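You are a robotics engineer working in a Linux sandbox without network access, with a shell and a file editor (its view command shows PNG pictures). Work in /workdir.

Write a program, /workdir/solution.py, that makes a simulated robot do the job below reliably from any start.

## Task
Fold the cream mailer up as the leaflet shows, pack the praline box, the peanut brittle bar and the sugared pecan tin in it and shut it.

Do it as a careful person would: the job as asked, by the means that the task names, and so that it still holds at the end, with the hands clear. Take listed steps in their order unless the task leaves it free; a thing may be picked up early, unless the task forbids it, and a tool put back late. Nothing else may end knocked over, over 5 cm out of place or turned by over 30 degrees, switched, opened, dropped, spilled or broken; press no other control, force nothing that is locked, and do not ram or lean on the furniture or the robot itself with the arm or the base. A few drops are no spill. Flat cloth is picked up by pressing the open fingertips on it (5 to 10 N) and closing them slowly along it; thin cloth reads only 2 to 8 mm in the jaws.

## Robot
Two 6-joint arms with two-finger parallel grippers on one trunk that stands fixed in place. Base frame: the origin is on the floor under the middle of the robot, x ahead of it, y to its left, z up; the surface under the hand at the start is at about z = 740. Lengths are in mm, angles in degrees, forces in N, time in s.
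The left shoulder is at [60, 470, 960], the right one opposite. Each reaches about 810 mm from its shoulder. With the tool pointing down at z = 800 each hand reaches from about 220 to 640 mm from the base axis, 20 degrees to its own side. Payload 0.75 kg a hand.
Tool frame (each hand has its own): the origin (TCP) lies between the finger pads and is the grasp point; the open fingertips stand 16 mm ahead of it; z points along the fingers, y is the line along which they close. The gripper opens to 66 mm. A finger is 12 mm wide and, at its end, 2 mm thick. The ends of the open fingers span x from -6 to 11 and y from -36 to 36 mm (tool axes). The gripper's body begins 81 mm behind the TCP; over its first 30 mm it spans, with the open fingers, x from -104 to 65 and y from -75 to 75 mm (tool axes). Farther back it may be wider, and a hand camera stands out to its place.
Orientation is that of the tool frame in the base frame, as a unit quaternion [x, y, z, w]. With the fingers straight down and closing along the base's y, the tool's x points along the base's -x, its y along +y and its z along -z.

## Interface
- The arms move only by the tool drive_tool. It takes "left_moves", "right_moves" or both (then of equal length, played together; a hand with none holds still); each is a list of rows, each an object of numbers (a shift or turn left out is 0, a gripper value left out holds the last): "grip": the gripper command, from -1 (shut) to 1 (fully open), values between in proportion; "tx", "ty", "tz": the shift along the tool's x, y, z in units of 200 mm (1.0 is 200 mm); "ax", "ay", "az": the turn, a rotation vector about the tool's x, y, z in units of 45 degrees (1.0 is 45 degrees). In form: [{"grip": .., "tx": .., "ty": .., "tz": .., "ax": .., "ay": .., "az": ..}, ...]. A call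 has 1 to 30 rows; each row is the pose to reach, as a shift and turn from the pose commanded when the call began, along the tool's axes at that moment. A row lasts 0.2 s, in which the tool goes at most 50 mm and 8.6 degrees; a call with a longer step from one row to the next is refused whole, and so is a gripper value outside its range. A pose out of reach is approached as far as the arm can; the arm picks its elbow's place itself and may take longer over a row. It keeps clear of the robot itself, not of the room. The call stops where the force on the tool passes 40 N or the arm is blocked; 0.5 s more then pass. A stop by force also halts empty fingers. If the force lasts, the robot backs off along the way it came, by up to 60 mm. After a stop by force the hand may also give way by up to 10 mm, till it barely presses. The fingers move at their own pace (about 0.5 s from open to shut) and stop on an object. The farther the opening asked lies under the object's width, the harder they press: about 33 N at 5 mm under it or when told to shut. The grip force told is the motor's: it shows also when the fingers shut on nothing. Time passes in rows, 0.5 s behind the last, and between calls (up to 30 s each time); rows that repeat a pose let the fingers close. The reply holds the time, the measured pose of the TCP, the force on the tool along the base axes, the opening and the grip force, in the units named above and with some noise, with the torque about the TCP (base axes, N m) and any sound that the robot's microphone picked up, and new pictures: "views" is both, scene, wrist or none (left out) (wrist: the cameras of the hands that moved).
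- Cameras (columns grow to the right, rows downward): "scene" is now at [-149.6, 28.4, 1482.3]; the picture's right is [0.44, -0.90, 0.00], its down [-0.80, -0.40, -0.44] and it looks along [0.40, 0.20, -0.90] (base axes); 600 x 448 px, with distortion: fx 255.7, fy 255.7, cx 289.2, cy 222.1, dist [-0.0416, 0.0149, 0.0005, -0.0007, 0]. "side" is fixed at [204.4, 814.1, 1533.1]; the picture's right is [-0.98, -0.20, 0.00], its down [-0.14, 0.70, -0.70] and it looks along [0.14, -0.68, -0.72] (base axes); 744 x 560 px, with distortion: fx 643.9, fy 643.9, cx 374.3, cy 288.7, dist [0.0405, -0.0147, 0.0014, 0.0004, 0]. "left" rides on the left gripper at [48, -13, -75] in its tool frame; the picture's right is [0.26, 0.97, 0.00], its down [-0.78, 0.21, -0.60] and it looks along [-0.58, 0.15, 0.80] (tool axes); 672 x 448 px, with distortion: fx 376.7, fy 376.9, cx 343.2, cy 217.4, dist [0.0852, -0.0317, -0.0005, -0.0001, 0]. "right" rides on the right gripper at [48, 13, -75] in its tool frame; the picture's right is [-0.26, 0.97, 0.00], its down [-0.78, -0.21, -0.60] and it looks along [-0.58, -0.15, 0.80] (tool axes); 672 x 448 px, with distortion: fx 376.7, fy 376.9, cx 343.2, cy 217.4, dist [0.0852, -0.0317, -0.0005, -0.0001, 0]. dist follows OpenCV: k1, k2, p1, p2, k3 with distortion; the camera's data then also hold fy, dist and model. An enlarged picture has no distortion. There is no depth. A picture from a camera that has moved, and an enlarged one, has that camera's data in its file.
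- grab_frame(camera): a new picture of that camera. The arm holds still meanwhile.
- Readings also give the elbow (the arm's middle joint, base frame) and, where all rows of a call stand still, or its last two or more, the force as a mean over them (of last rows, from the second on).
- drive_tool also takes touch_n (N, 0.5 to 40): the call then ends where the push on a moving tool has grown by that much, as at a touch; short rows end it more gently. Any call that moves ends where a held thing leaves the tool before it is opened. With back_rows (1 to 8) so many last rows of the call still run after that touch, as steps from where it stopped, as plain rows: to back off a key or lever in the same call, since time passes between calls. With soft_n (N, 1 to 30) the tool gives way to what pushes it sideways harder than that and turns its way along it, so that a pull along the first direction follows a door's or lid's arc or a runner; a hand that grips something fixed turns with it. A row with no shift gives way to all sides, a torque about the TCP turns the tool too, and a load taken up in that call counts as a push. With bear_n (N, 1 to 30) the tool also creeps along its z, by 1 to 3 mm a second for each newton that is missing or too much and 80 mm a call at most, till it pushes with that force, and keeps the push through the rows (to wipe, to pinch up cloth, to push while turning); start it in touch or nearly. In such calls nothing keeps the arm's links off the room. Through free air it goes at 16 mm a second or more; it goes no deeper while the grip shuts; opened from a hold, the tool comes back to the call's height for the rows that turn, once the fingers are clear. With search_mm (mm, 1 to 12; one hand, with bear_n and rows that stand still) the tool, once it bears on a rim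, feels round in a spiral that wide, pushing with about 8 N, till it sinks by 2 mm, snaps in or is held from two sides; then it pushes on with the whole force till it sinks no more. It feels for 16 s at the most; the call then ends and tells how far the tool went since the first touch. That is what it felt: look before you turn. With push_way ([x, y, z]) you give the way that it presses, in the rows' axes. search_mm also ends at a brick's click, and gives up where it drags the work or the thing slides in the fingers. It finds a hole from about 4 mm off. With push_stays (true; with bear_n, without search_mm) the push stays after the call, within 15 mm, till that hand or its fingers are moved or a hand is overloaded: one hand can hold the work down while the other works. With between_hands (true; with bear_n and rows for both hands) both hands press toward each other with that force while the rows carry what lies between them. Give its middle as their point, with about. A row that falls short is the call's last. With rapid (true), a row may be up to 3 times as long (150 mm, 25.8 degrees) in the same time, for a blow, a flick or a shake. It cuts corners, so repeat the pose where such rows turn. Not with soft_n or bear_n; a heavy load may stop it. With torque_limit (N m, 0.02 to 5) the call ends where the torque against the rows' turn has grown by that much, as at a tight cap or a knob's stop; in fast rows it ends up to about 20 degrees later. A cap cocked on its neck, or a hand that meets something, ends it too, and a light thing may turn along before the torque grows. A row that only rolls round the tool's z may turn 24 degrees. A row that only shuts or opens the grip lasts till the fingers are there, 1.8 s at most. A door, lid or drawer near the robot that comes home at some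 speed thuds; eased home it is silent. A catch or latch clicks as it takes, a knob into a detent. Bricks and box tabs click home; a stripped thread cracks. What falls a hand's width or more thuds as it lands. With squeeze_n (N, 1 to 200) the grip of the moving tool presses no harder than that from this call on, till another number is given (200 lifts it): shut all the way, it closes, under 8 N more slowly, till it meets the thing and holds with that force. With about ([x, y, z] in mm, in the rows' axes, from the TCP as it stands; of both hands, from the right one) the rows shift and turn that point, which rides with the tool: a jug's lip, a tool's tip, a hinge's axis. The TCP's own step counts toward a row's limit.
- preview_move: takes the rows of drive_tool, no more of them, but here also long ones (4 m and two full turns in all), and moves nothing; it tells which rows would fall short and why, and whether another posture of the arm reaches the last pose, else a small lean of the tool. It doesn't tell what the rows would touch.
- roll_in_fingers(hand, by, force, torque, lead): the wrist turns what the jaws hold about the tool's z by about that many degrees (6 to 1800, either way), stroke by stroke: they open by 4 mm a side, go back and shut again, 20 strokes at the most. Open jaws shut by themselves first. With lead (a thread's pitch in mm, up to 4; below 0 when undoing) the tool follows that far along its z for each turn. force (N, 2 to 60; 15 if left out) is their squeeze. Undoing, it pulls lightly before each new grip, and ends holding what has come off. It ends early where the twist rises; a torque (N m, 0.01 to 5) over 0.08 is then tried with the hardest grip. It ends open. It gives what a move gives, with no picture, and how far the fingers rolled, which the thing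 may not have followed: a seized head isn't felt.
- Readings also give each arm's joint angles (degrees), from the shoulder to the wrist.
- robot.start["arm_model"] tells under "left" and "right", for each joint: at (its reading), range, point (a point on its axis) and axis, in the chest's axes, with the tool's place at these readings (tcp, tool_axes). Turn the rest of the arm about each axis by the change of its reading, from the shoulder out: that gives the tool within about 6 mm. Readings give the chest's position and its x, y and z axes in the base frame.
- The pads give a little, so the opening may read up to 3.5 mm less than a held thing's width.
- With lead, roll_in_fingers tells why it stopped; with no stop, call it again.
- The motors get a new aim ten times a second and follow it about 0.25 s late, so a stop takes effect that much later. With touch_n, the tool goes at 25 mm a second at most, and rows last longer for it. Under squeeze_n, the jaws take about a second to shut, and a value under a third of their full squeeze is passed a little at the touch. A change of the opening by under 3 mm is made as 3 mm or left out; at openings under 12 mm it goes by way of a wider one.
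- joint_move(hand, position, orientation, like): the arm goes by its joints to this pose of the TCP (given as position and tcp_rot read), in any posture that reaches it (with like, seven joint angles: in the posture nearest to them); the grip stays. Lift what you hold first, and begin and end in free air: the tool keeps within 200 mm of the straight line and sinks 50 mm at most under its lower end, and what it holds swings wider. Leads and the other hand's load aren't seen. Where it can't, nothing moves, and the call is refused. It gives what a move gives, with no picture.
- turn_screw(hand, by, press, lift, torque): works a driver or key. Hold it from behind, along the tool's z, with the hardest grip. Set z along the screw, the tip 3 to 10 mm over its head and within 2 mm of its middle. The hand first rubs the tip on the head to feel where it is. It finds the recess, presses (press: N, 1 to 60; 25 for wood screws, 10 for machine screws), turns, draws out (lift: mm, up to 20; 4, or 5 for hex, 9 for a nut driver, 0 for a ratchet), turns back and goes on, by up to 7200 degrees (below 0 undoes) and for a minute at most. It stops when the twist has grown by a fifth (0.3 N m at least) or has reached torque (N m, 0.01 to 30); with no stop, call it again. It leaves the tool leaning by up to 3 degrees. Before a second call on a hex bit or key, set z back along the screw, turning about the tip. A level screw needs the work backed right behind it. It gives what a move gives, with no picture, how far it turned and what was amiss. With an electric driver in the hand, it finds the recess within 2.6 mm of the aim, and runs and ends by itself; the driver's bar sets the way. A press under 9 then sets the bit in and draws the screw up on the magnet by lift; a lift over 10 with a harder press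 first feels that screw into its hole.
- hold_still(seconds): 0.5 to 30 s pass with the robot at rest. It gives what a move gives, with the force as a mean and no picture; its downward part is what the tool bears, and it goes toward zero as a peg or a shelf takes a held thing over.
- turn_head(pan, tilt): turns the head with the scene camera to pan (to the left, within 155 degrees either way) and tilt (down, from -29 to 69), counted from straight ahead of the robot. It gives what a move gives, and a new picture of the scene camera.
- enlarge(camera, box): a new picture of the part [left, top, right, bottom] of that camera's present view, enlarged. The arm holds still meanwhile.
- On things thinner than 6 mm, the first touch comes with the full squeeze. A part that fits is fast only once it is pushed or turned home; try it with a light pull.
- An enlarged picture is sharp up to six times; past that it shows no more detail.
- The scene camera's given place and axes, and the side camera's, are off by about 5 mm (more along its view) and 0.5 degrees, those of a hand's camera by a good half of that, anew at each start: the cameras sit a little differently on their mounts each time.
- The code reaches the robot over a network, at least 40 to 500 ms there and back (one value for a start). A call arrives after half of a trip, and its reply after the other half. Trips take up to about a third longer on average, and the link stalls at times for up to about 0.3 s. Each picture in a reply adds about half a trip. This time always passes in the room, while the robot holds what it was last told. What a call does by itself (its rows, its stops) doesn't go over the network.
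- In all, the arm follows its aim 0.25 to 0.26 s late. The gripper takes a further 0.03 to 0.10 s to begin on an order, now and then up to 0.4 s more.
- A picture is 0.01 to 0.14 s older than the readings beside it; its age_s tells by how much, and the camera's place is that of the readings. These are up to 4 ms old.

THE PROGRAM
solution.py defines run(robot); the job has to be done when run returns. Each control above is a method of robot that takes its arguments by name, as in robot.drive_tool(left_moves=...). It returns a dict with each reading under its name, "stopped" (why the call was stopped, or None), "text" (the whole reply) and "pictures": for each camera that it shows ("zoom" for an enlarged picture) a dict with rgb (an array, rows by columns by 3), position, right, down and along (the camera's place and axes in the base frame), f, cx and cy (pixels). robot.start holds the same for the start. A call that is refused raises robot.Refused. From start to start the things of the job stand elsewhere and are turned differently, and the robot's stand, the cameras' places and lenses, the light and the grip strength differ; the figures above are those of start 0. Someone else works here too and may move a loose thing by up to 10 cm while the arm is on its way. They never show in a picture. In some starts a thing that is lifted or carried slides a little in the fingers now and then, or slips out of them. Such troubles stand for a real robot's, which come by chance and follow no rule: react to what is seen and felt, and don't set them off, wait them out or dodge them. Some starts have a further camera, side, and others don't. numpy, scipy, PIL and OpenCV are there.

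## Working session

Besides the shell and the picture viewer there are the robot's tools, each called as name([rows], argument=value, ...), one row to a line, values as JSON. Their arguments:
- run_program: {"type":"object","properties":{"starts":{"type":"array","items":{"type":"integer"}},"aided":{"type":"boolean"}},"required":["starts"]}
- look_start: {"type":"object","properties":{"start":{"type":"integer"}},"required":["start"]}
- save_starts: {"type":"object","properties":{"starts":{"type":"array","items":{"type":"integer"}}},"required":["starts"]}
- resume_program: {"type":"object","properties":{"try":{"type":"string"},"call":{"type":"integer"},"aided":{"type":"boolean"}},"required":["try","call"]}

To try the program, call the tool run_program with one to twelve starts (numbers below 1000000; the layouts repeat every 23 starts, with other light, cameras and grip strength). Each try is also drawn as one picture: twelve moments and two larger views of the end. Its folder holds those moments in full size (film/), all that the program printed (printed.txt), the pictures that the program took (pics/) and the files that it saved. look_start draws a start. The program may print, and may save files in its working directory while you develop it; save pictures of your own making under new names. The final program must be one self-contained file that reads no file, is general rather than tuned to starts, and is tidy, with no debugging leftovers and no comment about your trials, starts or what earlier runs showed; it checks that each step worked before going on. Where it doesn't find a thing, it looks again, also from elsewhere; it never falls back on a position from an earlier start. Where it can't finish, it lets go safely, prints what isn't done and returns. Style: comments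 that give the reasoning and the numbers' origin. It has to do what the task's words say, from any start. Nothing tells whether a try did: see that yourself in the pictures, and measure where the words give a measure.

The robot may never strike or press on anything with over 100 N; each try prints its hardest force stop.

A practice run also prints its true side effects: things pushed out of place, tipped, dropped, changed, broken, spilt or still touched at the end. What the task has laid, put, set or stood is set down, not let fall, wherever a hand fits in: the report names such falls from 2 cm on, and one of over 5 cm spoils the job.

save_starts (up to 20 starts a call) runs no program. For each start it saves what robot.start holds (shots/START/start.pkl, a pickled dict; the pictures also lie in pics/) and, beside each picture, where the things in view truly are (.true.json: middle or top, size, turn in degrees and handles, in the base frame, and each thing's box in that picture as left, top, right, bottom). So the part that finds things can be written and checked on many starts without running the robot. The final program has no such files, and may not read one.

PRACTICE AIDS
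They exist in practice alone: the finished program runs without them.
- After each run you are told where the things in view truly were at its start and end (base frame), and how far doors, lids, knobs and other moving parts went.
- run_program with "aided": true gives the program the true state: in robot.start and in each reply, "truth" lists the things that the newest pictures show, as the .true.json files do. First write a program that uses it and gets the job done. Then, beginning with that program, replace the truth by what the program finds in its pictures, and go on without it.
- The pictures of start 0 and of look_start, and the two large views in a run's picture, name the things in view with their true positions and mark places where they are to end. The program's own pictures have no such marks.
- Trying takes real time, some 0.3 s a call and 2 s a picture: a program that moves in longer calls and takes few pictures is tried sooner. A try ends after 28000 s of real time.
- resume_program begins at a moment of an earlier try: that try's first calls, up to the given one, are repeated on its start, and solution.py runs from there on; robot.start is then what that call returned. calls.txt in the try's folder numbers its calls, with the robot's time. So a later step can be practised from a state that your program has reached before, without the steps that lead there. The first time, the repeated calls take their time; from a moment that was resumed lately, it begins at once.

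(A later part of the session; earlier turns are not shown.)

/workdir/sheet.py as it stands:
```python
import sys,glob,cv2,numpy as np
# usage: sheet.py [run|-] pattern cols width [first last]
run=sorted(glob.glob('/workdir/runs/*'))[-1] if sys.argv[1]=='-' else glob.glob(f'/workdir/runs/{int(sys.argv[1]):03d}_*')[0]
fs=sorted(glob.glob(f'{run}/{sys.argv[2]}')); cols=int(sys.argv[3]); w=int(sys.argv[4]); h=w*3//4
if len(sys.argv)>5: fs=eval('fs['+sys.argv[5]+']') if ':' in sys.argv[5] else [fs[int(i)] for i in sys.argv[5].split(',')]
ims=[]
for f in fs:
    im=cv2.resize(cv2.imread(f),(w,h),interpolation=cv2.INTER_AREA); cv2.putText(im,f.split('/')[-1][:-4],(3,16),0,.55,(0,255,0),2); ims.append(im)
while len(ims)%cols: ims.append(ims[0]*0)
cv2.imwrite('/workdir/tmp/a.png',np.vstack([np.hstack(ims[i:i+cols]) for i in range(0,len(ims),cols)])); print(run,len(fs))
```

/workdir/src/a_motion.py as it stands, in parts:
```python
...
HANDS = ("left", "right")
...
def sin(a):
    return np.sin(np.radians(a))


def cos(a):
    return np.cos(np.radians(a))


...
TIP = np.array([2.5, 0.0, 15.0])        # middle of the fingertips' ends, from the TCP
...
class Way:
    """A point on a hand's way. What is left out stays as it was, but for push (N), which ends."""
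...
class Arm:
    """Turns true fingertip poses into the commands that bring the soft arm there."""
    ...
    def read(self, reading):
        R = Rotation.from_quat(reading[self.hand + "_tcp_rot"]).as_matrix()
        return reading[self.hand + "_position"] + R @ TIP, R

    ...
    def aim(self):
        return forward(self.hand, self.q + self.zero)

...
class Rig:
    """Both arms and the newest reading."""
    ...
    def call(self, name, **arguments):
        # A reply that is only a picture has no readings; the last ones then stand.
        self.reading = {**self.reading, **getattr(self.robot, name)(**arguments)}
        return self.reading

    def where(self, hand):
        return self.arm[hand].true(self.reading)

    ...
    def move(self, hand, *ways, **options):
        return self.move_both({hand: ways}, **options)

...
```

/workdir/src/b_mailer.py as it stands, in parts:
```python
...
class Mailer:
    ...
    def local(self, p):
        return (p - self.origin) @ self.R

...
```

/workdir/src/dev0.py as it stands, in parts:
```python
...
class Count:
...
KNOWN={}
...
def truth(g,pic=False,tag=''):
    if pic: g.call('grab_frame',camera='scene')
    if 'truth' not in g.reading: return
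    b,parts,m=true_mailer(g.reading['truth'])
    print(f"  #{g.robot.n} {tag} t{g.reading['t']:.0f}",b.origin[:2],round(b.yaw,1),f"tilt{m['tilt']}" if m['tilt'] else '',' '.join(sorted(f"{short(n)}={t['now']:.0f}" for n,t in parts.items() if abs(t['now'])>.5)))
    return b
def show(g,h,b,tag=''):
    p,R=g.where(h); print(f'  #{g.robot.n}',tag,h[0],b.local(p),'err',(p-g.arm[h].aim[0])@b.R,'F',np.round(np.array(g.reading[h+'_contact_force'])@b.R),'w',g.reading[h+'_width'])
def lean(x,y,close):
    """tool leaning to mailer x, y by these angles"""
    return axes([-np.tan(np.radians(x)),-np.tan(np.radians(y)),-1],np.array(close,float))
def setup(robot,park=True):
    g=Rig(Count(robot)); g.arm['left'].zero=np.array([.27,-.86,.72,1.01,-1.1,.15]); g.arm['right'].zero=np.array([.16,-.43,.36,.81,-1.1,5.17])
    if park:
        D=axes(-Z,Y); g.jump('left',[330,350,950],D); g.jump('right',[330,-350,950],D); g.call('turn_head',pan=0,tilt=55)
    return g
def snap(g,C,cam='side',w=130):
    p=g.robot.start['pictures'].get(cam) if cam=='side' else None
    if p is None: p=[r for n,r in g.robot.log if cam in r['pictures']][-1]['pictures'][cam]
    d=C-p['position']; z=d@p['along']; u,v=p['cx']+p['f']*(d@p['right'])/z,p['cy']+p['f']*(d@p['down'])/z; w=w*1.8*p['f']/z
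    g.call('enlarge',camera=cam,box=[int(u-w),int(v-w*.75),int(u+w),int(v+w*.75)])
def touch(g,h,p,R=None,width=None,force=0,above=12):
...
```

run_program(starts=[4], aided=true)

```text
start 4: the program ran to its end; ended at 49 s after 37 calls; force stops 0; side effects: gift box is still touched; picture: runs/015_start4/film.png
truly, at the start (base frame, mm): cream mailer middle [353.0, -24.0, 741.0], turned -94.0 degrees; praline box middle [559.0, 249.0, 748.0], turned 8.0 degrees; cream mailer inside top [357.0, -25.0, 743.0], turned -94.0 degrees; peanut brittle bar middle [391.0, -324.0, 748.0], turned 33.0 degrees; sugared pecan tin middle [629.0, -235.0, 748.0], turned 49.0 degrees; cream mailer right outer wall middle [345.0, -149.0, 741.0], turned to -0.0 degrees (shut 90.0, open 0.0); cream mailer right wall top middle [343.0, -184.0, 741.0], turned to -0.0 degrees (shut 90.0, open 0.0); cream mailer right front ear middle [273.0, -128.0, 741.0], turned to -0.0 degrees (shut 90.0, open 0.0); cream mailer right inner wall middle [341.0, -218.0, 741.0], turned to -0.0 degrees (shut 90.0, open 0.0); cream mailer right back ear middle [420.0, -138.0, 741.0], turned to 0.0 degrees (shut 90.0, open 0.0); cream mailer left front ear middle [287.0, 89.0, 741.0], turned to -0.0 degrees (shut 90.0, open 0.0); cream mailer front wall middle [278.0, -20.0, 741.0], turned to -0.0 degrees (shut 90.0, open 0.0); cream mailer left outer wall middle [361.0, 100.0, 741.0], turned to -0.0 degrees (shut 90.0, open 0.0); cream mailer left wall top middle [363.0, 135.0, 741.0], turned to -0.0 degrees (shut 90.0, open 0.0); cream mailer back wall middle [429.0, -29.0, 741.0], turned to -0.0 degrees (shut 90.0, open 0.0); cream mailer left inner wall middle [366.0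, 169.0, 741.0], turned to -0.0 degrees (shut 90.0, open 0.0)
truly, at the end (base frame, mm): cream mailer middle [354.0, -23.0, 741.0], turned -94.0 degrees; praline box middle [559.0, 249.0, 748.0], turned 8.0 degrees; cream mailer inside top [358.0, -23.0, 743.0], turned -94.0 degrees; peanut brittle bar middle [391.0, -324.0, 748.0], turned 33.0 degrees; sugared pecan tin middle [629.0, -235.0, 748.0], turned 49.0 degrees; cream mailer back wall middle [430.0, -28.0, 741.0], turned to 0.0 degrees (shut 90.0, open 0.0); cream mailer right outer wall middle [346.0, -148.0, 742.0], turned to 0.0 degrees (shut 90.0, open 0.0); cream mailer front wall middle [279.0, -18.0, 742.0], turned to 0.0 degrees (shut 90.0, open 0.0); cream mailer right back ear middle [421.0, -137.0, 742.0], turned to 0.0 degrees (shut 90.0, open 0.0); cream mailer left inner wall middle [367.0, 170.0, 743.0], turned to 1.3 degrees (shut 90.0, open 0.0); cream mailer right front ear middle [273.0, -127.0, 742.0], turned to 0.0 degrees (shut 90.0, open 0.0); cream mailer left wall top middle [365.0, 136.0, 742.0], turned to 1.2 degrees (shut 90.0, open 0.0); cream mailer right wall top middle [343.0, -183.0, 742.0], turned to -0.0 degrees (shut 90.0, open 0.0); cream mailer lid middle [503.0, -33.0, 741.0], turned to -0.0 degrees (shut 90.0, open 0.0); cream mailer left outer wall middle [363.0, 102.0, 741.0], turned to -0.0 degrees (shut 90.0, open 0.0); cream mailer right lid wing middle [495.0, -137.0, 742.0], turned to 0.0 degrees (shut 90.0, open 0.0)
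truly, parts that move: cream mailer right outer wall turns from 90 (shut) to 0 (open) degrees: -0 at the start, -0 to -0 on the way, 0 at the end; cream mailer right wall top turns from 90 (shut) to 0 (open) degrees: -0 at the start, -0 to -0 on the way, -0 at the end; cream mailer right front ear turns from 90 (shut) to 0 (open) degrees: -0 at the start, -0 to -0 on the way, 0 at the end; cream mailer right inner wall turns from 90 (shut) to 0 (open) degrees: -0 at the start, -0 to -0 on the way, -0 at the end; cream mailer right back ear turns from 90 (shut) to 0 (open) degrees: 0 at the start, 0 to 0 on the way, 0 at the end; cream mailer left front ear turns from 90 (shut) to 0 (open) degrees: -0 at the start, -0 to -0 on the way, 0 at the end; cream mailer front wall turns from 90 (shut) to 0 (open) degrees: -0 at the start, -0 to -0 on the way, 0 at the end; cream mailer left outer wall turns from 90 (shut) to 0 (open) degrees: -0 at the start, -0 to 0.7 on the way, -0 at the end
  #3  t5 [353.1 -24.1] -93.7  
  #9  r [28.  10.2  8.7] err [ 0.4 -0.  -0.2] F [-2.  0. 13.] w 50.0
  #12  t15 [354.  -22.8] -93.8  
  #16  l [-201.6   31.4   30.2] err [-10.8   6.3  -0.3] F [-9. -4.  7.] w 65.9
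  #16  t19 [354. -23.] -93.8  
  #18  l [-201.3   32.2   33.3] err [-10.5   7.2  -2.8] F [-5.  4. -5.] w 65.9
  #18  t21 [354. -23.] -93.8  lT=1 li=1 lo=1
  #20  l [-187.4   25.3   47.5] err [-0.6  0.2 -0.6] F [ 1.  2. -4.] w 65.9
  #21 arc20 t24 [354. -23.] -93.8  lT=1 li=1
  #23  l [-177.7   25.    63.3] err [ 0.1  0.  -0.1] F [-1. -2. -4.] w 65.9
  #24 arc40 t27 [354. -23.] -93.8  lT=1 li=1
  #26  l [-164.9   24.7   75.1] err [-0.6 -0.4  0.4] F [-1. -0. -4.] w 65.9
  #27 arc60 t30 [354. -23.] -93.8  lT=1 li=1
  #29  l [-148.7   25.4   82.1] err [-1.   0.4  1.3] F [-2. -2. -1.] w 65.9
  #30 arc80 t34 [354. -23.] -93.8  lT=1 li=1
  #34 released t38 [354.1 -23. ] -93.8  lT=1 li=1
  #36 10s t48 [354.1 -23. ] -93.8  lT=1 li=1
```

```bash
cd /workdir; python3 sheet.py - 'pics/*zoom.png' 3 400
```

```text
/workdir/runs/015_start4 2
```

```bash
cd /workdir; cat >> src/dev0.py <<'E'
def tipzoom(g,h,s,w=66,r=45):
    """enlarge the hand camera around the fingertip on tool side s"""
    p=g.robot.start['pictures'][h]; st=g.robot.start; R=Rotation.from_quat(st[h+'_tcp_rot']).as_matrix()
    d=st[h+'_position']+R@(TIP+[0,s*w/2,-3])-p['position']; z=d@p['along']; u,v=p['cx']+p['f']*(d@p['right'])/z,p['cy']+p['f']*(d@p['down'])/z
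    g.call('enlarge',camera=h,box=[int(u-r*4/3),int(v-r),int(u+r*4/3),int(v+r)])
E
cat > exp/e8.py <<'E'
def run(robot):
    g=setup(robot); b=truth(g); M=b.R; W=b.at
    g.move('right',Way(W(30,10,60),M@lean(40,0,-Y),50)); touch(g,'right',W(30,10,6),force=16); show(g,'right',b)
    for ln in (50,20):
        R=M@lean(-ln,0,-X); w=66; s=np.sign(R[2,1]+1e-9); off=R[:,1]*w/2*s
        g.move('left',Way(W(-240,22,60)+off,R,66))
        b=truth(g,True); W=b.at
        q=touch(g,'left',W(-229,22,3)+off); z=q[2]-off[2]-740; tipzoom(g,'left',-s)
        F=M@[7,0,0]
        g.move('left',Way(W(-229,22,z)+off),Way(W(-222,22,z)+off,step=3),Way(push=F)); print(b.local(g.where('left')[0]-off)-[0,0,z],np.round(g.reading['left_contact_force']@M)); tipzoom(g,'left',-s)
        for up in (3,6,10,16,24,34):
            a=np.degrees(np.arcsin(up/62))
            g.move('left',Way(W(-160-62*cos(a),22,z+up)+off,step=1.5,push=M@[7*cos(a),0,-7*sin(a)])); print(up,b.local(g.where('left')[0]-off)-[0,0,z],np.round(g.reading['left_contact_force']@M),end=''); truth(g,True); tipzoom(g,'left',-s)
        g.move('left',Way(W(-240,22,40)+off,step=3)); truth(g,True,'released')
E
cat src/a_motion.py src/b_mailer.py src/dev0.py exp/e8.py > solution.py; python3 dry.py
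```

```text
dry ok
```

run_program(starts=[4], aided=true)

```text
start 4: the program ran to its end; ended at 56 s after 81 calls; force stops 0; side effects: gift box is still touched; picture: runs/016_start4/film.png
truly, at the start (base frame, mm): cream mailer middle [353.0, -24.0, 741.0], turned -94.0 degrees; praline box middle [559.0, 249.0, 748.0], turned 8.0 degrees; cream mailer inside top [357.0, -25.0, 743.0], turned -94.0 degrees; peanut brittle bar middle [391.0, -324.0, 748.0], turned 33.0 degrees; sugared pecan tin middle [629.0, -235.0, 748.0], turned 49.0 degrees; cream mailer right outer wall middle [345.0, -149.0, 741.0], turned to -0.0 degrees (shut 90.0, open 0.0); cream mailer right wall top middle [343.0, -184.0, 741.0], turned to -0.0 degrees (shut 90.0, open 0.0); cream mailer right front ear middle [273.0, -128.0, 741.0], turned to -0.0 degrees (shut 90.0, open 0.0); cream mailer right inner wall middle [341.0, -218.0, 741.0], turned to -0.0 degrees (shut 90.0, open 0.0); cream mailer right back ear middle [420.0, -138.0, 741.0], turned to 0.0 degrees (shut 90.0, open 0.0); cream mailer left front ear middle [287.0, 89.0, 741.0], turned to -0.0 degrees (shut 90.0, open 0.0); cream mailer front wall middle [278.0, -20.0, 741.0], turned to -0.0 degrees (shut 90.0, open 0.0); cream mailer left outer wall middle [361.0, 100.0, 741.0], turned to -0.0 degrees (shut 90.0, open 0.0); cream mailer left wall top middle [363.0, 135.0, 741.0], turned to -0.0 degrees (shut 90.0, open 0.0); cream mailer back wall middle [429.0, -29.0, 741.0], turned to -0.0 degrees (shut 90.0, open 0.0); cream mailer left inner wall middle [366.0, 169.0, 741.0], turned to -0.0 degrees (shut 90.0, open 0.0)
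truly, at the end (base frame, mm): cream mailer middle [354.0, -23.0, 741.0], turned -94.0 degrees; praline box middle [559.0, 249.0, 748.0], turned 8.0 degrees; cream mailer inside top [358.0, -23.0, 743.0], turned -94.0 degrees; peanut brittle bar middle [391.0, -324.0, 748.0], turned 33.0 degrees; sugared pecan tin middle [629.0, -235.0, 748.0], turned 49.0 degrees; cream mailer left inner wall middle [368.0, 170.0, 742.0], turned to -0.0 degrees (shut 90.0, open 0.0); cream mailer back wall middle [430.0, -28.0, 741.0], turned to 0.0 degrees (shut 90.0, open 0.0); cream mailer left wall top middle [366.0, 136.0, 742.0], turned to -0.1 degrees (shut 90.0, open 0.0); cream mailer right outer wall middle [346.0, -148.0, 742.0], turned to 0.0 degrees (shut 90.0, open 0.0); cream mailer front wall middle [279.0, -18.0, 742.0], turned to 0.0 degrees (shut 90.0, open 0.0); cream mailer right back ear middle [420.0, -137.0, 742.0], turned to 0.0 degrees (shut 90.0, open 0.0); cream mailer right front ear middle [273.0, -127.0, 742.0], turned to 0.0 degrees (shut 90.0, open 0.0); cream mailer left outer wall middle [363.0, 102.0, 742.0], turned to 0.1 degrees (shut 90.0, open 0.0); cream mailer right wall top middle [343.0, -183.0, 742.0], turned to -0.0 degrees (shut 90.0, open 0.0); cream mailer left back ear middle [436.0, 80.0, 742.0], turned to 0.0 degrees (shut 90.0, open 0.0); cream mailer lid middle [504.0, -34.0, 741.0], turned to 0.0 degrees (shut 90.0, open 0.0)
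truly, parts that move: cream mailer right outer wall turns from 90 (shut) to 0 (open) degrees: -0 at the start, -0 to -0 on the way, 0 at the end; cream mailer right wall top turns from 90 (shut) to 0 (open) degrees: -0 at the start, -0 to -0 on the way, -0 at the end; cream mailer right front ear turns from 90 (shut) to 0 (open) degrees: -0 at the start, -0 to -0 on the way, 0 at the end; cream mailer right inner wall turns from 90 (shut) to 0 (open) degrees: -0 at the start, -0 to -0 on the way, -0 at the end; cream mailer right back ear turns from 90 (shut) to 0 (open) degrees: 0 at the start, 0 to 0 on the way, 0 at the end; cream mailer left front ear turns from 90 (shut) to 0 (open) degrees: -0 at the start, -0 to -0 on the way, 0 at the end; cream mailer front wall turns from 90 (shut) to 0 (open) degrees: -0 at the start, -0 to -0 on the way, 0 at the end; cream mailer left outer wall turns from 90 (shut) to 0 (open) degrees: -0 at the start, -0 to 5 on the way, 0.1 at the end
  #3  t5 [353.1 -24.1] -93.7  
  #9  r [27.   9.9  8.5] err [ 0.2  0.3 -0.3] F [-1.  1. 12.] w 50.0
  #12  t15 [354.  -22.8] -93.8  
[-223.1   23.9    0.7] [-7. -4.  1.]
3 [-223.    23.9    2.3] [-4.  2. -5.]  #21  t21 [354.  -22.8] -93.8  
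6 [-222.8   23.9    6.2] [-2.  4. -4.]  #25  t22 [354.  -22.8] -93.8  lT=1 li=1 lo=1
10 [-222.6   24.     9.2] [-2.  4. -4.]  #29  t24 [354.  -22.8] -93.8  lT=2 li=2 lo=1
16 [-221.8   24.    15.4] [-2.  5. -4.]  #33  t26 [354.  -22.8] -93.8  lT=4 li=4 lo=2
24 [-213.6   18.1   23.6] [ 1.  4. -5.]  #37  t28 [354.  -22.8] -93.8  lT=1 li=1
34 [-209.2   20.    32.7] [-1. -3. -3.]  #41  t31 [354.  -22.8] -93.8  lT=1 li=1
  #45 released t34 [354.  -22.8] -93.8  lT=1 li=1
  #48  t36 [354.  -22.8] -93.8  lT=1 li=1
[-222.5   22.9    1.5] [-6. -3. -0.]
3 [-222.2   23.7    3.2] [-5.  1. -4.]  #57  t42 [354.2 -22.9] -93.9  lT=1 li=1 lo=1
6 [-222.1   23.7    5.8] [-5. -0. -5.]  #61  t44 [354.3 -23. ] -94.0  lT=1 li=1 lo=2
10 [-221.5   24.    10.5] [-3.  1. -4.]  #65  t45 [354.4 -23. ] -94.0  lT=3 li=2 lo=3
16 [-221.    24.1   15.5] [-3. -1. -4.]  #69  t47 [354.4 -23. ] -94.0  lT=4 li=3 lo=4
24 [-219.3   24.1   23.3] [-5. -1. -4.]  #73  t50 [354.4 -23. ] -94.0  lT=7 li=6 lo=5
34 [-215.7   23.9   31.9] [-5. -0. -3.]  #77  t52 [354.3 -23. ] -94.1  lT=10 li=10 lo=5
  #81 released t55 [354.3 -23.1] -94.1
```

```bash
cd /workdir; python3 sheet.py - 'pics/*zoom.png' 4 330
```

```text
/workdir/runs/016_start4 16
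```

View /workdir/tmp/a.png

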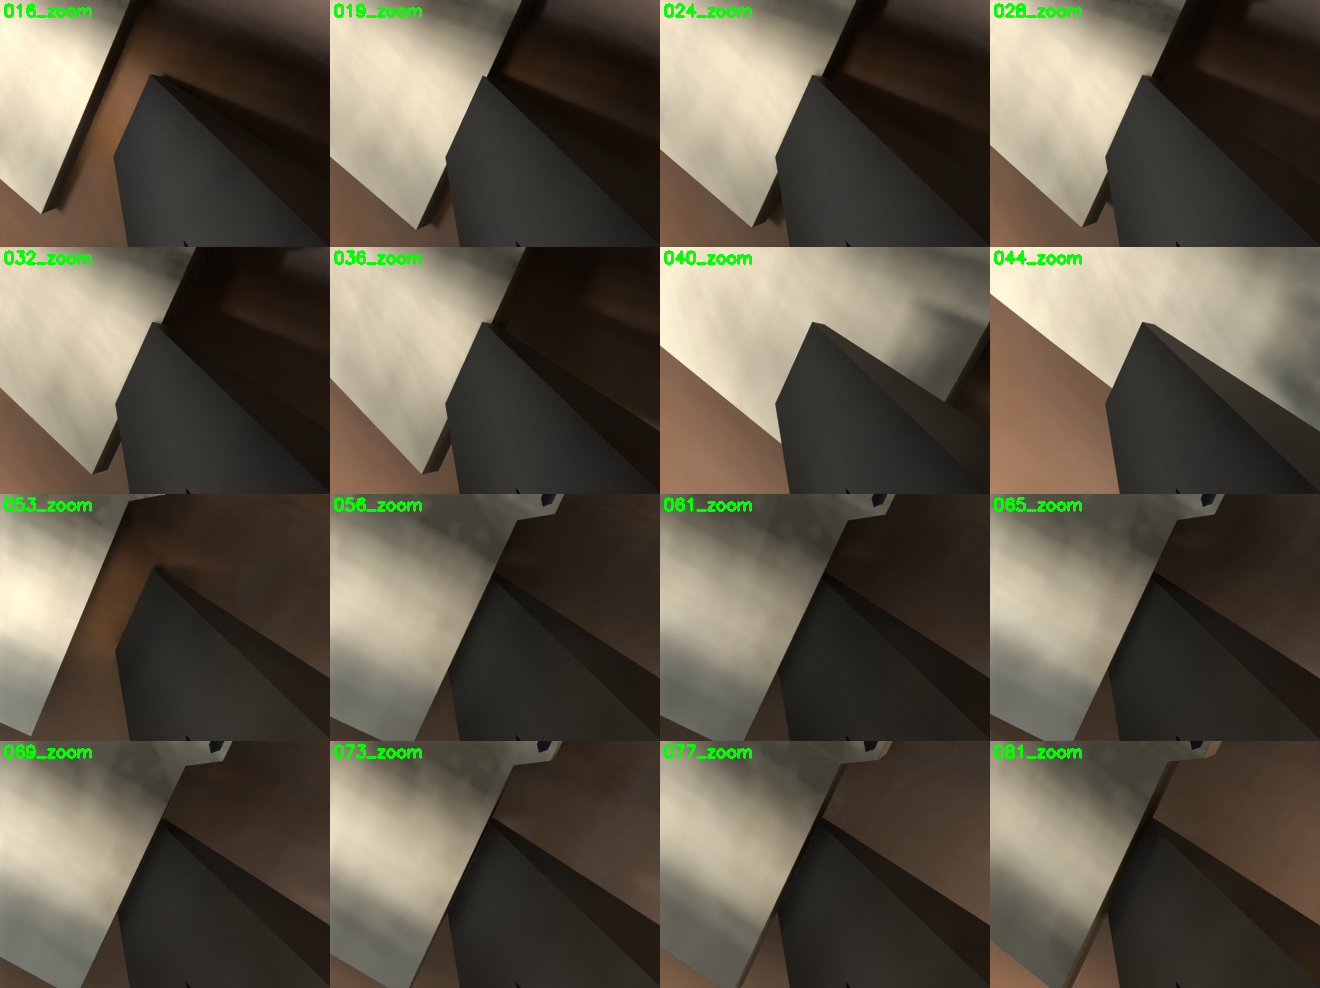

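```bash
cd /workdir; cat > exp/e9.py <<'E'
def run(robot):
    g=setup(robot); b=truth(g); M=b.R; W=b.at
    g.move('right',Way(W(30,10,60),M@lean(40,0,-Y),50)); touch(g,'right',W(30,10,6),force=16); show(g,'right',b)
    w=66
    def P(x,zz,ln,**k):
        R=M@lean(-ln,0,-X); s=np.sign(R[2,1]+1e-9); return Way(W(x,22,zz)+R[:,1]*w/2*s,R,w,**k)
    R=M@lean(-15,0,-X); s=np.sign(R[2,1]+1e-9); off=R[:,1]*w/2*s
    g.move('left',P(-240,60,15))
    b=truth(g,True); W=b.at
    q=touch(g,'left',W(-227,22,3)+off); z=q[2]-off[2]-740
    g.move('left',P(-227,z,15,push=-2*Z),P(-222,z,15,step=2,push=-2*Z),Way(push=M@[7,0,-3])); print(b.local(g.where('left')[0]-off)-[0,0,z],np.round(g.reading['left_contact_force']@M)); tipzoom(g,'left',-s)
    ways=[]
    for up in (3,6,10,16,24,34,42):
        a=np.degrees(np.arcsin(up/75)); ways.append(P(-147-75*cos(a),z+up,15+max(0,up-16),step=1.5,push=M@[7*cos(a),0,-5*sin(a)]))
    g.move('left',*ways); truth(g,True,'lifted'); tipzoom(g,'left',-s)
    g.move('left',P(-190,z+40,50,step=3)); truth(g,True,'in'); tipzoom(g,'left',-s)
    for a in (30,45,60,75,90,105,120):
        r=45
        A=lambda a,r,**k: P(-93.3-r*cos(a)-1.5*sin(a),z+1.5+r*sin(a)-1.5*cos(a),55,**k)
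        try:
            g.move('left',A(a,r,step=5)); truth(g,True,f'push{a}')
            if a in (45,90,120): snap(g,W(-100,0,40),w=110)
            g.move('left',A(a-25,r,step=5),P(-175,z+6,55,step=6)); truth(g,True,'   released')
        except Trouble as e: print(e); break
    g.call('hold_still',seconds=20); truth(g,True,'20s')
E
cat src/a_motion.py src/b_mailer.py src/dev0.py exp/e9.py > solution.py; python3 dry.py
```

```text
dry ok
```

run_program(starts=[4], aided=true)

```text
start 4: the program ran to its end; ended at 108 s after 74 calls; force stops 0; side effects: gift box is still touched; gift box left inner is still touched; picture: runs/017_start4/film.png
truly, at the start (base frame, mm): cream mailer middle [353.0, -24.0, 741.0], turned -94.0 degrees; praline box middle [559.0, 249.0, 748.0], turned 8.0 degrees; cream mailer inside top [357.0, -25.0, 743.0], turned -94.0 degrees; peanut brittle bar middle [391.0, -324.0, 748.0], turned 33.0 degrees; sugared pecan tin middle [629.0, -235.0, 748.0], turned 49.0 degrees; cream mailer right outer wall middle [345.0, -149.0, 741.0], turned to -0.0 degrees (shut 90.0, open 0.0); cream mailer right wall top middle [343.0, -184.0, 741.0], turned to -0.0 degrees (shut 90.0, open 0.0); cream mailer right front ear middle [273.0, -128.0, 741.0], turned to -0.0 degrees (shut 90.0, open 0.0); cream mailer right inner wall middle [341.0, -218.0, 741.0], turned to -0.0 degrees (shut 90.0, open 0.0); cream mailer right back ear middle [420.0, -138.0, 741.0], turned to 0.0 degrees (shut 90.0, open 0.0); cream mailer left front ear middle [287.0, 89.0, 741.0], turned to -0.0 degrees (shut 90.0, open 0.0); cream mailer front wall middle [278.0, -20.0, 741.0], turned to -0.0 degrees (shut 90.0, open 0.0); cream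 mailer left outer wall middle [361.0, 100.0, 741.0], turned to -0.0 degrees (shut 90.0, open 0.0); cream mailer left wall top middle [363.0, 135.0, 741.0], turned to -0.0 degrees (shut 90.0, open 0.0); cream mailer back wall middle [429.0, -29.0, 741.0], turned to -0.0 degrees (shut 90.0, open 0.0); cream mailer left inner wall middle [366.0, 169.0, 741.0], turned to -0.0 degrees (shut 90.0, open 0.0)
truly, at the end (base frame, mm): cream mailer middle [354.0, -23.0, 741.0], turned -94.0 degrees; praline box middle [559.0, 249.0, 748.0], turned 8.0 degrees; cream mailer inside top [358.0, -23.0, 743.0], turned -94.0 degrees; peanut brittle bar middle [391.0, -324.0, 748.0], turned 33.0 degrees; sugared pecan tin middle [629.0, -235.0, 748.0], turned 49.0 degrees; cream mailer left wall top middle [365.0, 136.0, 742.0], turned to -0.2 degrees (shut 90.0, open 0.0); cream mailer left inner wall middle [368.0, 170.0, 742.0], turned to -0.0 degrees (shut 90.0, open 0.0); cream mailer left outer wall middle [363.0, 101.0, 742.0], turned to 0.1 degrees (shut 90.0, open 0.0); cream mailer back wall middle [430.0, -28.0, 742.0], turned to 0.0 degrees (shut 90.0, open 0.0); cream mailer right outer wall middle [346.0, -148.0, 742.0], turned to 0.0 degrees (shut 90.0, open 0.0); cream mailer left back ear middle [435.0, 80.0, 742.0], turned to 0.0 degrees (shut 90.0, open 0.0); cream mailer front wall middle [279.0, -18.0, 742.0], turned to 0.0 degrees (shut 90.0, open 0.0); cream mailer right back ear middle [420.0, -137.0, 742.0], turned to 0.0 degrees (shut 90.0, open 0.0); cream mailer right front ear middle [273.0, -127.0, 742.0], turned to 0.0 degrees (shut 90.0, open 0.0); cream mailer left front ear middle [288.0, 91.0, 742.0], turned to 0.0 degrees (shut 90.0, open 0.0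); cream mailer right wall top middle [343.0, -183.0, 742.0], turned to -0.0 degrees (shut 90.0, open 0.0)
truly, parts that move: cream mailer right outer wall turns from 90 (shut) to 0 (open) degrees: -0 at the start, -0 to -0 on the way, 0 at the end; cream mailer right wall top turns from 90 (shut) to 0 (open) degrees: -0 at the start, -0 to -0 on the way, -0 at the end; cream mailer right front ear turns from 90 (shut) to 0 (open) degrees: -0 at the start, -0 to -0 on the way, 0 at the end; cream mailer right inner wall turns from 90 (shut) to 0 (open) degrees: -0 at the start, -0 to -0 on the way, -0 at the end; cream mailer right back ear turns from 90 (shut) to 0 (open) degrees: 0 at the start, 0 to 0 on the way, 0 at the end; cream mailer left front ear turns from 90 (shut) to 0 (open) degrees: -0 at the start, -0 to -0 on the way, 0 at the end; cream mailer front wall turns from 90 (shut) to 0 (open) degrees: -0 at the start, -0 to -0 on the way, 0 at the end; cream mailer left outer wall turns from 90 (shut) to 0 (open) degrees: -0 at the start, -0 to 0.2 on the way, 0.1 at the end
  #3  t5 [353.1 -24.1] -93.7  
  #9  r [28.2 10.1  8.7] err [ 0.6 -0.2 -0.2] F [-2.  0. 12.] w 50.0
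  #12  t14 [354.1 -23. ] -93.8  
[-222.6   22.7    0.1] [-8. -5.  2.]
  #22 lifted t29 [354.4 -23.2] -94.0  
  #26 in t31 [354.4 -23.1] -94.0  
  #30 push30 t34 [354.4 -23.1] -94.0  
  #33    released t37 [354.3 -23.1] -94.0  
  #36 push45 t41 [354.3 -23.1] -94.0  
  #40    released t44 [354.3 -23.1] -94.0  
  #43 push60 t48 [354.3 -23.1] -94.0  
  #46    released t51 [354.3 -23.1] -94.0  
  #49 push75 t55 [354.3 -23.1] -94.0  
  #52    released t59 [354.3 -23.1] -94.0  
  #55 push90 t63 [354.3 -23.1] -94.0  
  #59    released t68 [354.3 -23.1] -94.0  
  #62 push105 t73 [354.3 -23.1] -94.0  
  #65    released t77 [354.3 -23.1] -94.0  
  #68 push120 t82 [354.2 -23.1] -94.0  
  #72    released t88 [354.3 -23.1] -94.0  
  #74 20s t108 [354.2 -23.1] -94.0
```

```bash
cd /workdir; python3 sheet.py - 'pics/*zoom.png' 3 400
```

```text
/workdir/runs/017_start4 6
```

View /workdir/tmp/a.png

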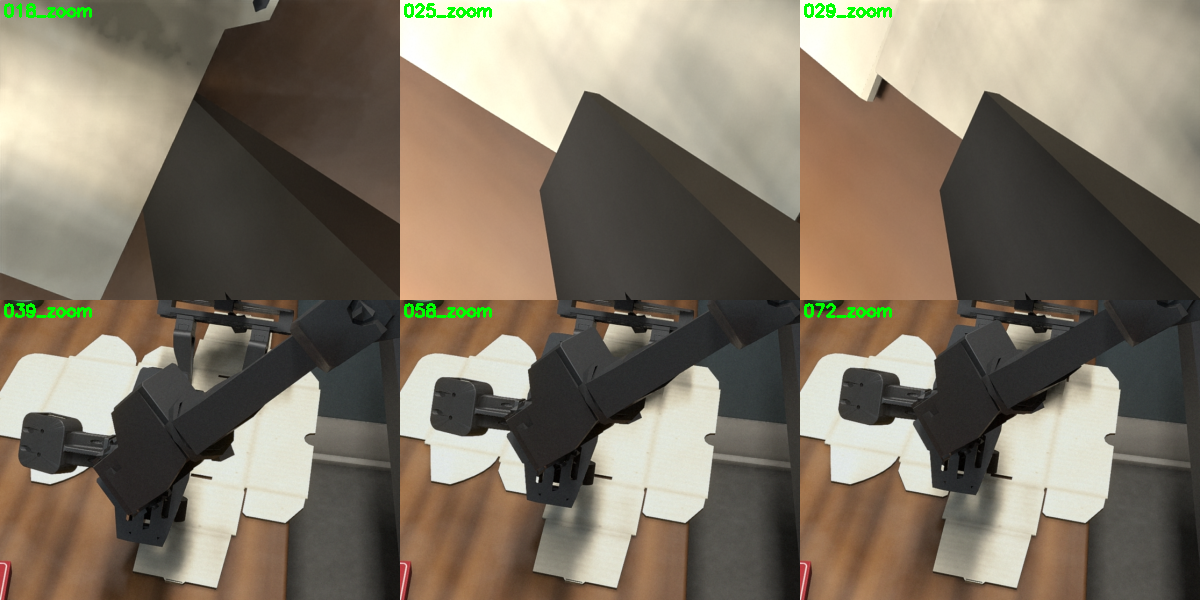

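```bash
cd /workdir; cat > exp/e9.py <<'E'
def run(robot):
    g=setup(robot); b=truth(g); M=b.R; W=b.at
    g.move('right',Way(W(30,10,60),M@lean(40,0,-Y),50)); touch(g,'right',W(30,10,6),force=16); show(g,'right',b)
    w=66
    def P(x,zz,ln,**k):
        R=M@lean(-ln,0,-X); s=np.sign(R[2,1]+1e-9); return Way(W(x,22,zz)+R[:,1]*w/2*s,R,w,**k)
    def st(tag):
        p,R=g.where('left'); print(tag,b.local(p-R[:,1]*33*np.sign(R[2,1]))-[0,0,z],np.round(g.reading['left_contact_force']@M),end=''); return truth(g)
    R=M@lean(-15,0,-X); s=np.sign(R[2,1]+1e-9); off=R[:,1]*w/2*s
    g.move('left',P(-240,60,15))
    b=truth(g,True); W=b.at
    q=touch(g,'left',W(-227,22,3)+off); z=q[2]-off[2]-740
    for k in range(2):
        g.move('left',P(-227,z,15,push=-2*Z),P(-222,z,15,step=2,push=-2*Z),Way(push=M@[7,0,-3])); st('in')
        g.move('left',P(-222,z+2,15,step=1,push=M@[7,0,0])); st('2')
        g.move('left',P(-222,z+6,15,step=1,push=M@[7,0,0])); st('6')
        if k==0: g.move('left',P(-222,z+3,15,step=1,push=M@[3,0,0]),P(-227,z+2,15,step=2)); st('back')
    for up in (10,16,24,34,42):
        a=np.degrees(np.arcsin(up/75)); g.move('left',P(-147-75*cos(a),z+up,15+max(0,up-16),step=1.5,push=M@[7*cos(a),0,-3*sin(a)])); b2=st(up)
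    tipzoom(g,'left',-s)
    if b2.angles['left inner']<3: return
    g.move('left',P(-190,z+40,50,step=3)); st('under'); tipzoom(g,'left',-s)
    for a in (30,45,60,75,90,105,120):
        r=45
        A=lambda a,r,**k: P(-93.3-r*cos(a)-1.5*sin(a),z+1.5+r*sin(a)-1.5*cos(a),55,**k)
        try:
            g.move('left',A(a,r,step=5)); b2=truth(g,True,f'push{a}')
            if b2.angles['left outer']<5: return
            if a in (45,90,120): snap(g,W(-100,0,40),w=110)
            g.move('left',A(a-25,r,step=5),P(-175,z+6,55,step=6)); truth(g,True,'   released')
        except Trouble as e: print(e); break
    g.call('hold_still',seconds=20); truth(g,True,'20s')
E
cat src/a_motion.py src/b_mailer.py src/dev0.py exp/e9.py > solution.py; python3 dry.py
```

```text
dry ok
```

run_program(starts=[4], aided=true)

```text
start 4: the program ran to its end; ended at 119 s after 89 calls; force stops 0; side effects: gift box is still touched; gift box left inner is still touched; picture: runs/018_start4/film.png
truly, at the start (base frame, mm): cream mailer middle [353.0, -24.0, 741.0], turned -94.0 degrees; praline box middle [559.0, 249.0, 748.0], turned 8.0 degrees; cream mailer inside top [357.0, -25.0, 743.0], turned -94.0 degrees; peanut brittle bar middle [391.0, -324.0, 748.0], turned 33.0 degrees; sugared pecan tin middle [629.0, -235.0, 748.0], turned 49.0 degrees; cream mailer right outer wall middle [345.0, -149.0, 741.0], turned to -0.0 degrees (shut 90.0, open 0.0); cream mailer right wall top middle [343.0, -184.0, 741.0], turned to -0.0 degrees (shut 90.0, open 0.0); cream mailer right front ear middle [273.0, -128.0, 741.0], turned to -0.0 degrees (shut 90.0, open 0.0); cream mailer right inner wall middle [341.0, -218.0, 741.0], turned to -0.0 degrees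 (shut 90.0, open 0.0); cream mailer right back ear middle [420.0, -138.0, 741.0], turned to 0.0 degrees (shut 90.0, open 0.0); cream mailer left front ear middle [287.0, 89.0, 741.0], turned to -0.0 degrees (shut 90.0, open 0.0); cream mailer front wall middle [278.0, -20.0, 741.0], turned to -0.0 degrees (shut 90.0, open 0.0); cream mailer left outer wall middle [361.0, 100.0, 741.0], turned to -0.0 degrees (shut 90.0, open 0.0); cream mailer left wall top middle [363.0, 135.0, 741.0], turned to -0.0 degrees (shut 90.0, open 0.0); cream mailer back wall middle [429.0, -29.0, 741.0], turned to -0.0 degrees (shut 90.0, open 0.0); cream mailer left inner wall middle [366.0, 169.0, 741.0], turned to -0.0 degrees (shut 90.0, open 0.0)
truly, at the end (base frame, mm): cream mailer middle [355.0, -24.0, 741.0], turned -94.0 degrees; praline box middle [559.0, 249.0, 748.0], turned 8.0 degrees; cream mailer inside top [359.0, -24.0, 743.0], turned -94.0 degrees; peanut brittle bar middle [391.0, -324.0, 748.0], turned 33.0 degrees; sugared pecan tin middle [629.0, -235.0, 748.0], turned 49.0 degrees; cream mailer left inner wall middle [367.0, 140.0, 813.0], turned to 0.7 degrees (shut 90.0, open 0.0); cream mailer left wall top middle [366.0, 116.0, 788.0], turned to 0.6 degrees (shut 90.0, open 0.0); cream mailer left outer wall middle [364.0, 91.0, 764.0], turned to 44.7 degrees (shut 90.0, open 0.0); cream mailer back wall middle [430.0, -30.0, 741.0], turned to 0.0 degrees (shut 90.0, open 0.0); cream mailer right outer wall middle [345.0, -149.0, 742.0], turned to 0.0 degrees (shut 90.0, open 0.0); cream mailer left back ear middle [437.0, 79.0, 742.0], turned to 0.0 degrees (shut 90.0, open 0.0); cream mailer front wall middle [280.0, -18.0, 742.0], turned to 0.0 degrees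 (shut 90.0, open 0.0); cream mailer right back ear middle [420.0, -138.0, 742.0], turned to 0.0 degrees (shut 90.0, open 0.0); cream mailer right front ear middle [273.0, -127.0, 742.0], turned to 0.0 degrees (shut 90.0, open 0.0); cream mailer left front ear middle [290.0, 90.0, 742.0], turned to 0.0 degrees (shut 90.0, open 0.0); cream mailer right wall top middle [343.0, -183.0, 742.0], turned to -0.0 degrees (shut 90.0, open 0.0)
truly, parts that move: cream mailer right outer wall turns from 90 (shut) to 0 (open) degrees: -0 at the start, -0 to -0 on the way, 0 at the end; cream mailer right wall top turns from 90 (shut) to 0 (open) degrees: -0 at the start, -0 to -0 on the way, -0 at the end; cream mailer right front ear turns from 90 (shut) to 0 (open) degrees: -0 at the start, -0 to -0 on the way, 0 at the end; cream mailer right inner wall turns from 90 (shut) to 0 (open) degrees: -0 at the start, -0 to -0 on the way, -0 at the end; cream mailer right back ear turns from 90 (shut) to 0 (open) degrees: 0 at the start, 0 to 0 on the way, 0 at the end; cream mailer left front ear turns from 90 (shut) to 0 (open) degrees: -0 at the start, -0 to -0 on the way, 0 at the end; cream mailer front wall turns from 90 (shut) to 0 (open) degrees: -0 at the start, -0 to -0 on the way, 0 at the end; cream mailer left outer wall turns from 90 (shut) to 0 (open) degrees: -0 at the start, -0 to 109.5 on the way, 44.7 at the end
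  #3  t5 [353.1 -24.1] -93.7  
  #9  r [28.3  9.9  8.4] err [ 0.5 -0.1 -0.3] F [-1.  1. 13.] w 50.0
  #12  t14 [354.2 -22.8] -93.8  
in [-222.6   23.1    0.4] [-8. -5.  1.]  #16  t19 [354.2 -22.8] -93.8  
2 [-222.4   23.     1.1] [-5. -2. -5.]  #18  t20 [354.2 -22.8] -93.8  
6 [-222.4   23.2    4.6] [-5. -1. -4.]  #20  t21 [354.3 -23. ] -93.8  lo=2
back [-227.7   22.1    1.4] [ 4.  4. -3.]  #22  t23 [354.5 -23. ] -94.0  lo=1
in [-221.6   23.4    0.6] [-7. -3.  1.]  #24  t25 [354.6 -23.3] -94.1  lo=1
2 [-221.4   23.7    2.5] [-4.  2. -3.]  #26  t26 [354.5 -23.7] -94.1  lo=2
6 [-220.6   24.9    7.3] [-4.  1. -4.]  #28  t28 [354.9 -24.1] -94.3  lT=1 li=1 lo=2
10 [-220.2   24.5   11.2] [-4. -1. -4.]  #30  t29 [354.9 -24.1] -94.3  lT=2 li=2 lo=3
16 [-219.6   24.5   15.9] [-4. -1. -4.]  #32  t31 [354.9 -24.1] -94.3  lT=4 li=3 lo=4
24 [-217.8   24.1   25. ] [-0.  7. -3.]  #34  t34 [354.9 -24.2] -94.4  lT=6 li=6 lo=6
34 [-212.2   21.7   34.5] [ 2.  6. -3.]  #36  t37 [354.9 -24.2] -94.4  lT=8 li=7 lo=11
42 [-207.5   21.    42.6] [ 1.  3. -2.]  #38  t39 [354.9 -24.1] -94.4  lT=9 li=8 lo=14
under [-193.2   22.3   38.9] [-1.  2.  2.]  #41  t41 [354.9 -24.3] -94.4  lT=9 li=8 lo=16
  #45 push30 t44 [354.9 -24.1] -94.4  lT=1 li=1 lo=29
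  #48    released t48 [354.9 -24.1] -94.4  lT=2 li=2 lo=12
  #51 push45 t51 [354.9 -24.1] -94.4  lT=1 li=1 lo=40
  #55    released t54 [354.9 -24.1] -94.3  lT=1 li=1 lo=17
  #58 push60 t58 [354.9 -24.1] -94.4  lT=1 li=1 lo=54
  #61    released t61 [354.9 -24.1] -94.3  lT=1 li=1 lo=24
  #64 push75 t66 [355.  -24.1] -94.4  lT=1 li=1 lo=70
  #67    released t69 [354.9 -24.1] -94.3  lT=1 li=1 lo=32
  #70 push90 t74 [354.9 -24.1] -94.3  lT=1 li=1 lo=85
  #74    released t78 [355.  -24.1] -94.4  lT=1 li=1 lo=40
  #77 push105 t83 [354.9 -24.2] -94.3  lT=-6 li=-5 lo=97
  #80    released t88 [354.9 -24.1] -94.3  lT=1 li=1 lo=46
  #83 push120 t93 [354.9 -24.1] -94.3  lT=-14 li=-12 lo=109
  #87    released t98 [354.9 -24. ] -94.3  lT=1 li=1 lo=46
  #89 20s t119 [354.9 -24. ] -94.3  lT=1 li=1 lo=45
```

```bash
cd /workdir
cat > exp/e10.py <<'E'
def run(robot):
    g=setup(robot,False); g.call('grab_frame',camera='scene'); b=truth(g); M=b.R; W=b.at; z=4.5
    g.move('left',Way(g.arm['left'].aim[0]+M@[0,0,1]))
    w=66
    def P(x,zz,ln,**k):
        R=M@lean(-ln,0,-X); s=np.sign(R[2,1]+1e-9); return Way(W(x,22,zz)+R[:,1]*w/2*s,R,w,**k)
    A=lambda a,r,ln=55,**k: P(-93.3-r*cos(a)-1.5*sin(a),z+1.5+r*sin(a)-1.5*cos(a),ln,**k)
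    g.move('left',A(30,45,step=8),A(60,45,step=8),A(85,45,step=8)); truth(g,True,'85')
    g.move('left',A(60,45,step=8),P(-175,z+12,55,step=8),P(-260,z+40,55)); truth(g,True,'rel')
    p=g.arm['right'].aim[0]; g.move('right',Way(p+15*Z),Way(W(125,0,25))); touch(g,'right',W(125,0,6),force=14)
    w=0
    g.move('left',P(-250,z+10,45),P(-170,z+10,45,step=15)); truth(g,True,'under')
    for a,t in ((85,0),(85,15),(120,0),(150,0),(150,15),(165,0)):
        g.move('left',*[A(x,45,45,step=10) for x in range(40,a,20)],A(a,45,45,step=5))
        if t: g.call('hold_still',seconds=t)
        truth(g,True,f'push {a} {t}s'); show(g,'left',b)
        g.move('left',*[A(x,45,45,step=8) for x in range(a-20,30,-20)],P(-170,z+10,45,step=10)); truth(g,True,'   released')
    snap(g,W(-100,0,40),w=110)
    g.call('hold_still',seconds=30); truth(g,True,'30s')
E
cat src/a_motion.py src/b_mailer.py src/dev0.py exp/e10.py > solution.py; sed -n 38,44p runs/018*/calls.txt | cut -c1-150
```

```text
38 38.9 s drive_tool
39 39.0 s enlarge
40 39.2 s preview_move
41 41.0 s drive_tool
42 41.1 s enlarge
43 41.3 s preview_move
44 44.5 s drive_tool
```

```bash
cd /workdir; python3 - <<'E'
s=open('src/dev0.py').read()
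s=s.replace("def setup(robot,park=True):\n    g=Rig(Count(robot));","""class DevRig(Rig):
    states={}
    def keep(s):
        s.states[s.robot.n]=({h:dict(a.__dict__) for h,a in s.arm.items()},dict(KNOWN),dict(getattr(s,'extra',{}))); pickle.dump(s.states,open('states.pkl','wb'))
    def call(s,*a,**k): r=Rig.call(s,*a,**k); s.keep(); return r
    def jump(s,*a,**k): Rig.jump(s,*a,**k); s.keep()
def resume(robot,run,call):
    import glob
    g=DevRig.__new__(DevRig); g.robot=Count(robot); g.reading=robot.start; g.robot.n=call
    st,kn,g.extra=pickle.load(open(glob.glob(f'/workdir/runs/{run:03d}_*')[0]+'/states.pkl','rb'))[call]; KNOWN.update(kn)
    g.arm={h:Arm.__new__(Arm) for h in HANDS}
    for h in HANDS: g.arm[h].__dict__.update(st[h])
    return g
START=pickle.load(open('/workdir/shots/4/start.pkl','rb'))
def setup(robot,park=True):
    g=DevRig(Count(robot));""")
s=s.replace("p=g.robot.start['pictures'].get(cam) if cam=='side' else None","p=START['pictures'].get(cam) if cam=='side' else None").replace("p=g.robot.start['pictures'][h]; st=g.robot.start;","p=START['pictures'][h]; st=START;")
open('src/dev0.py','w').write(s)
a=open('exp/e9.py').read(); b=open('exp/e10.py').read()
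a=a[:a.index("    for a in (30,45")]; b=b[b.index("    A=lambda"):]
open('exp/e10.py','w').write(a+b)
E
cat src/a_motion.py src/b_mailer.py src/dev0.py exp/e10.py > solution.py; python3 dry.py
```

```text
dry ok
```

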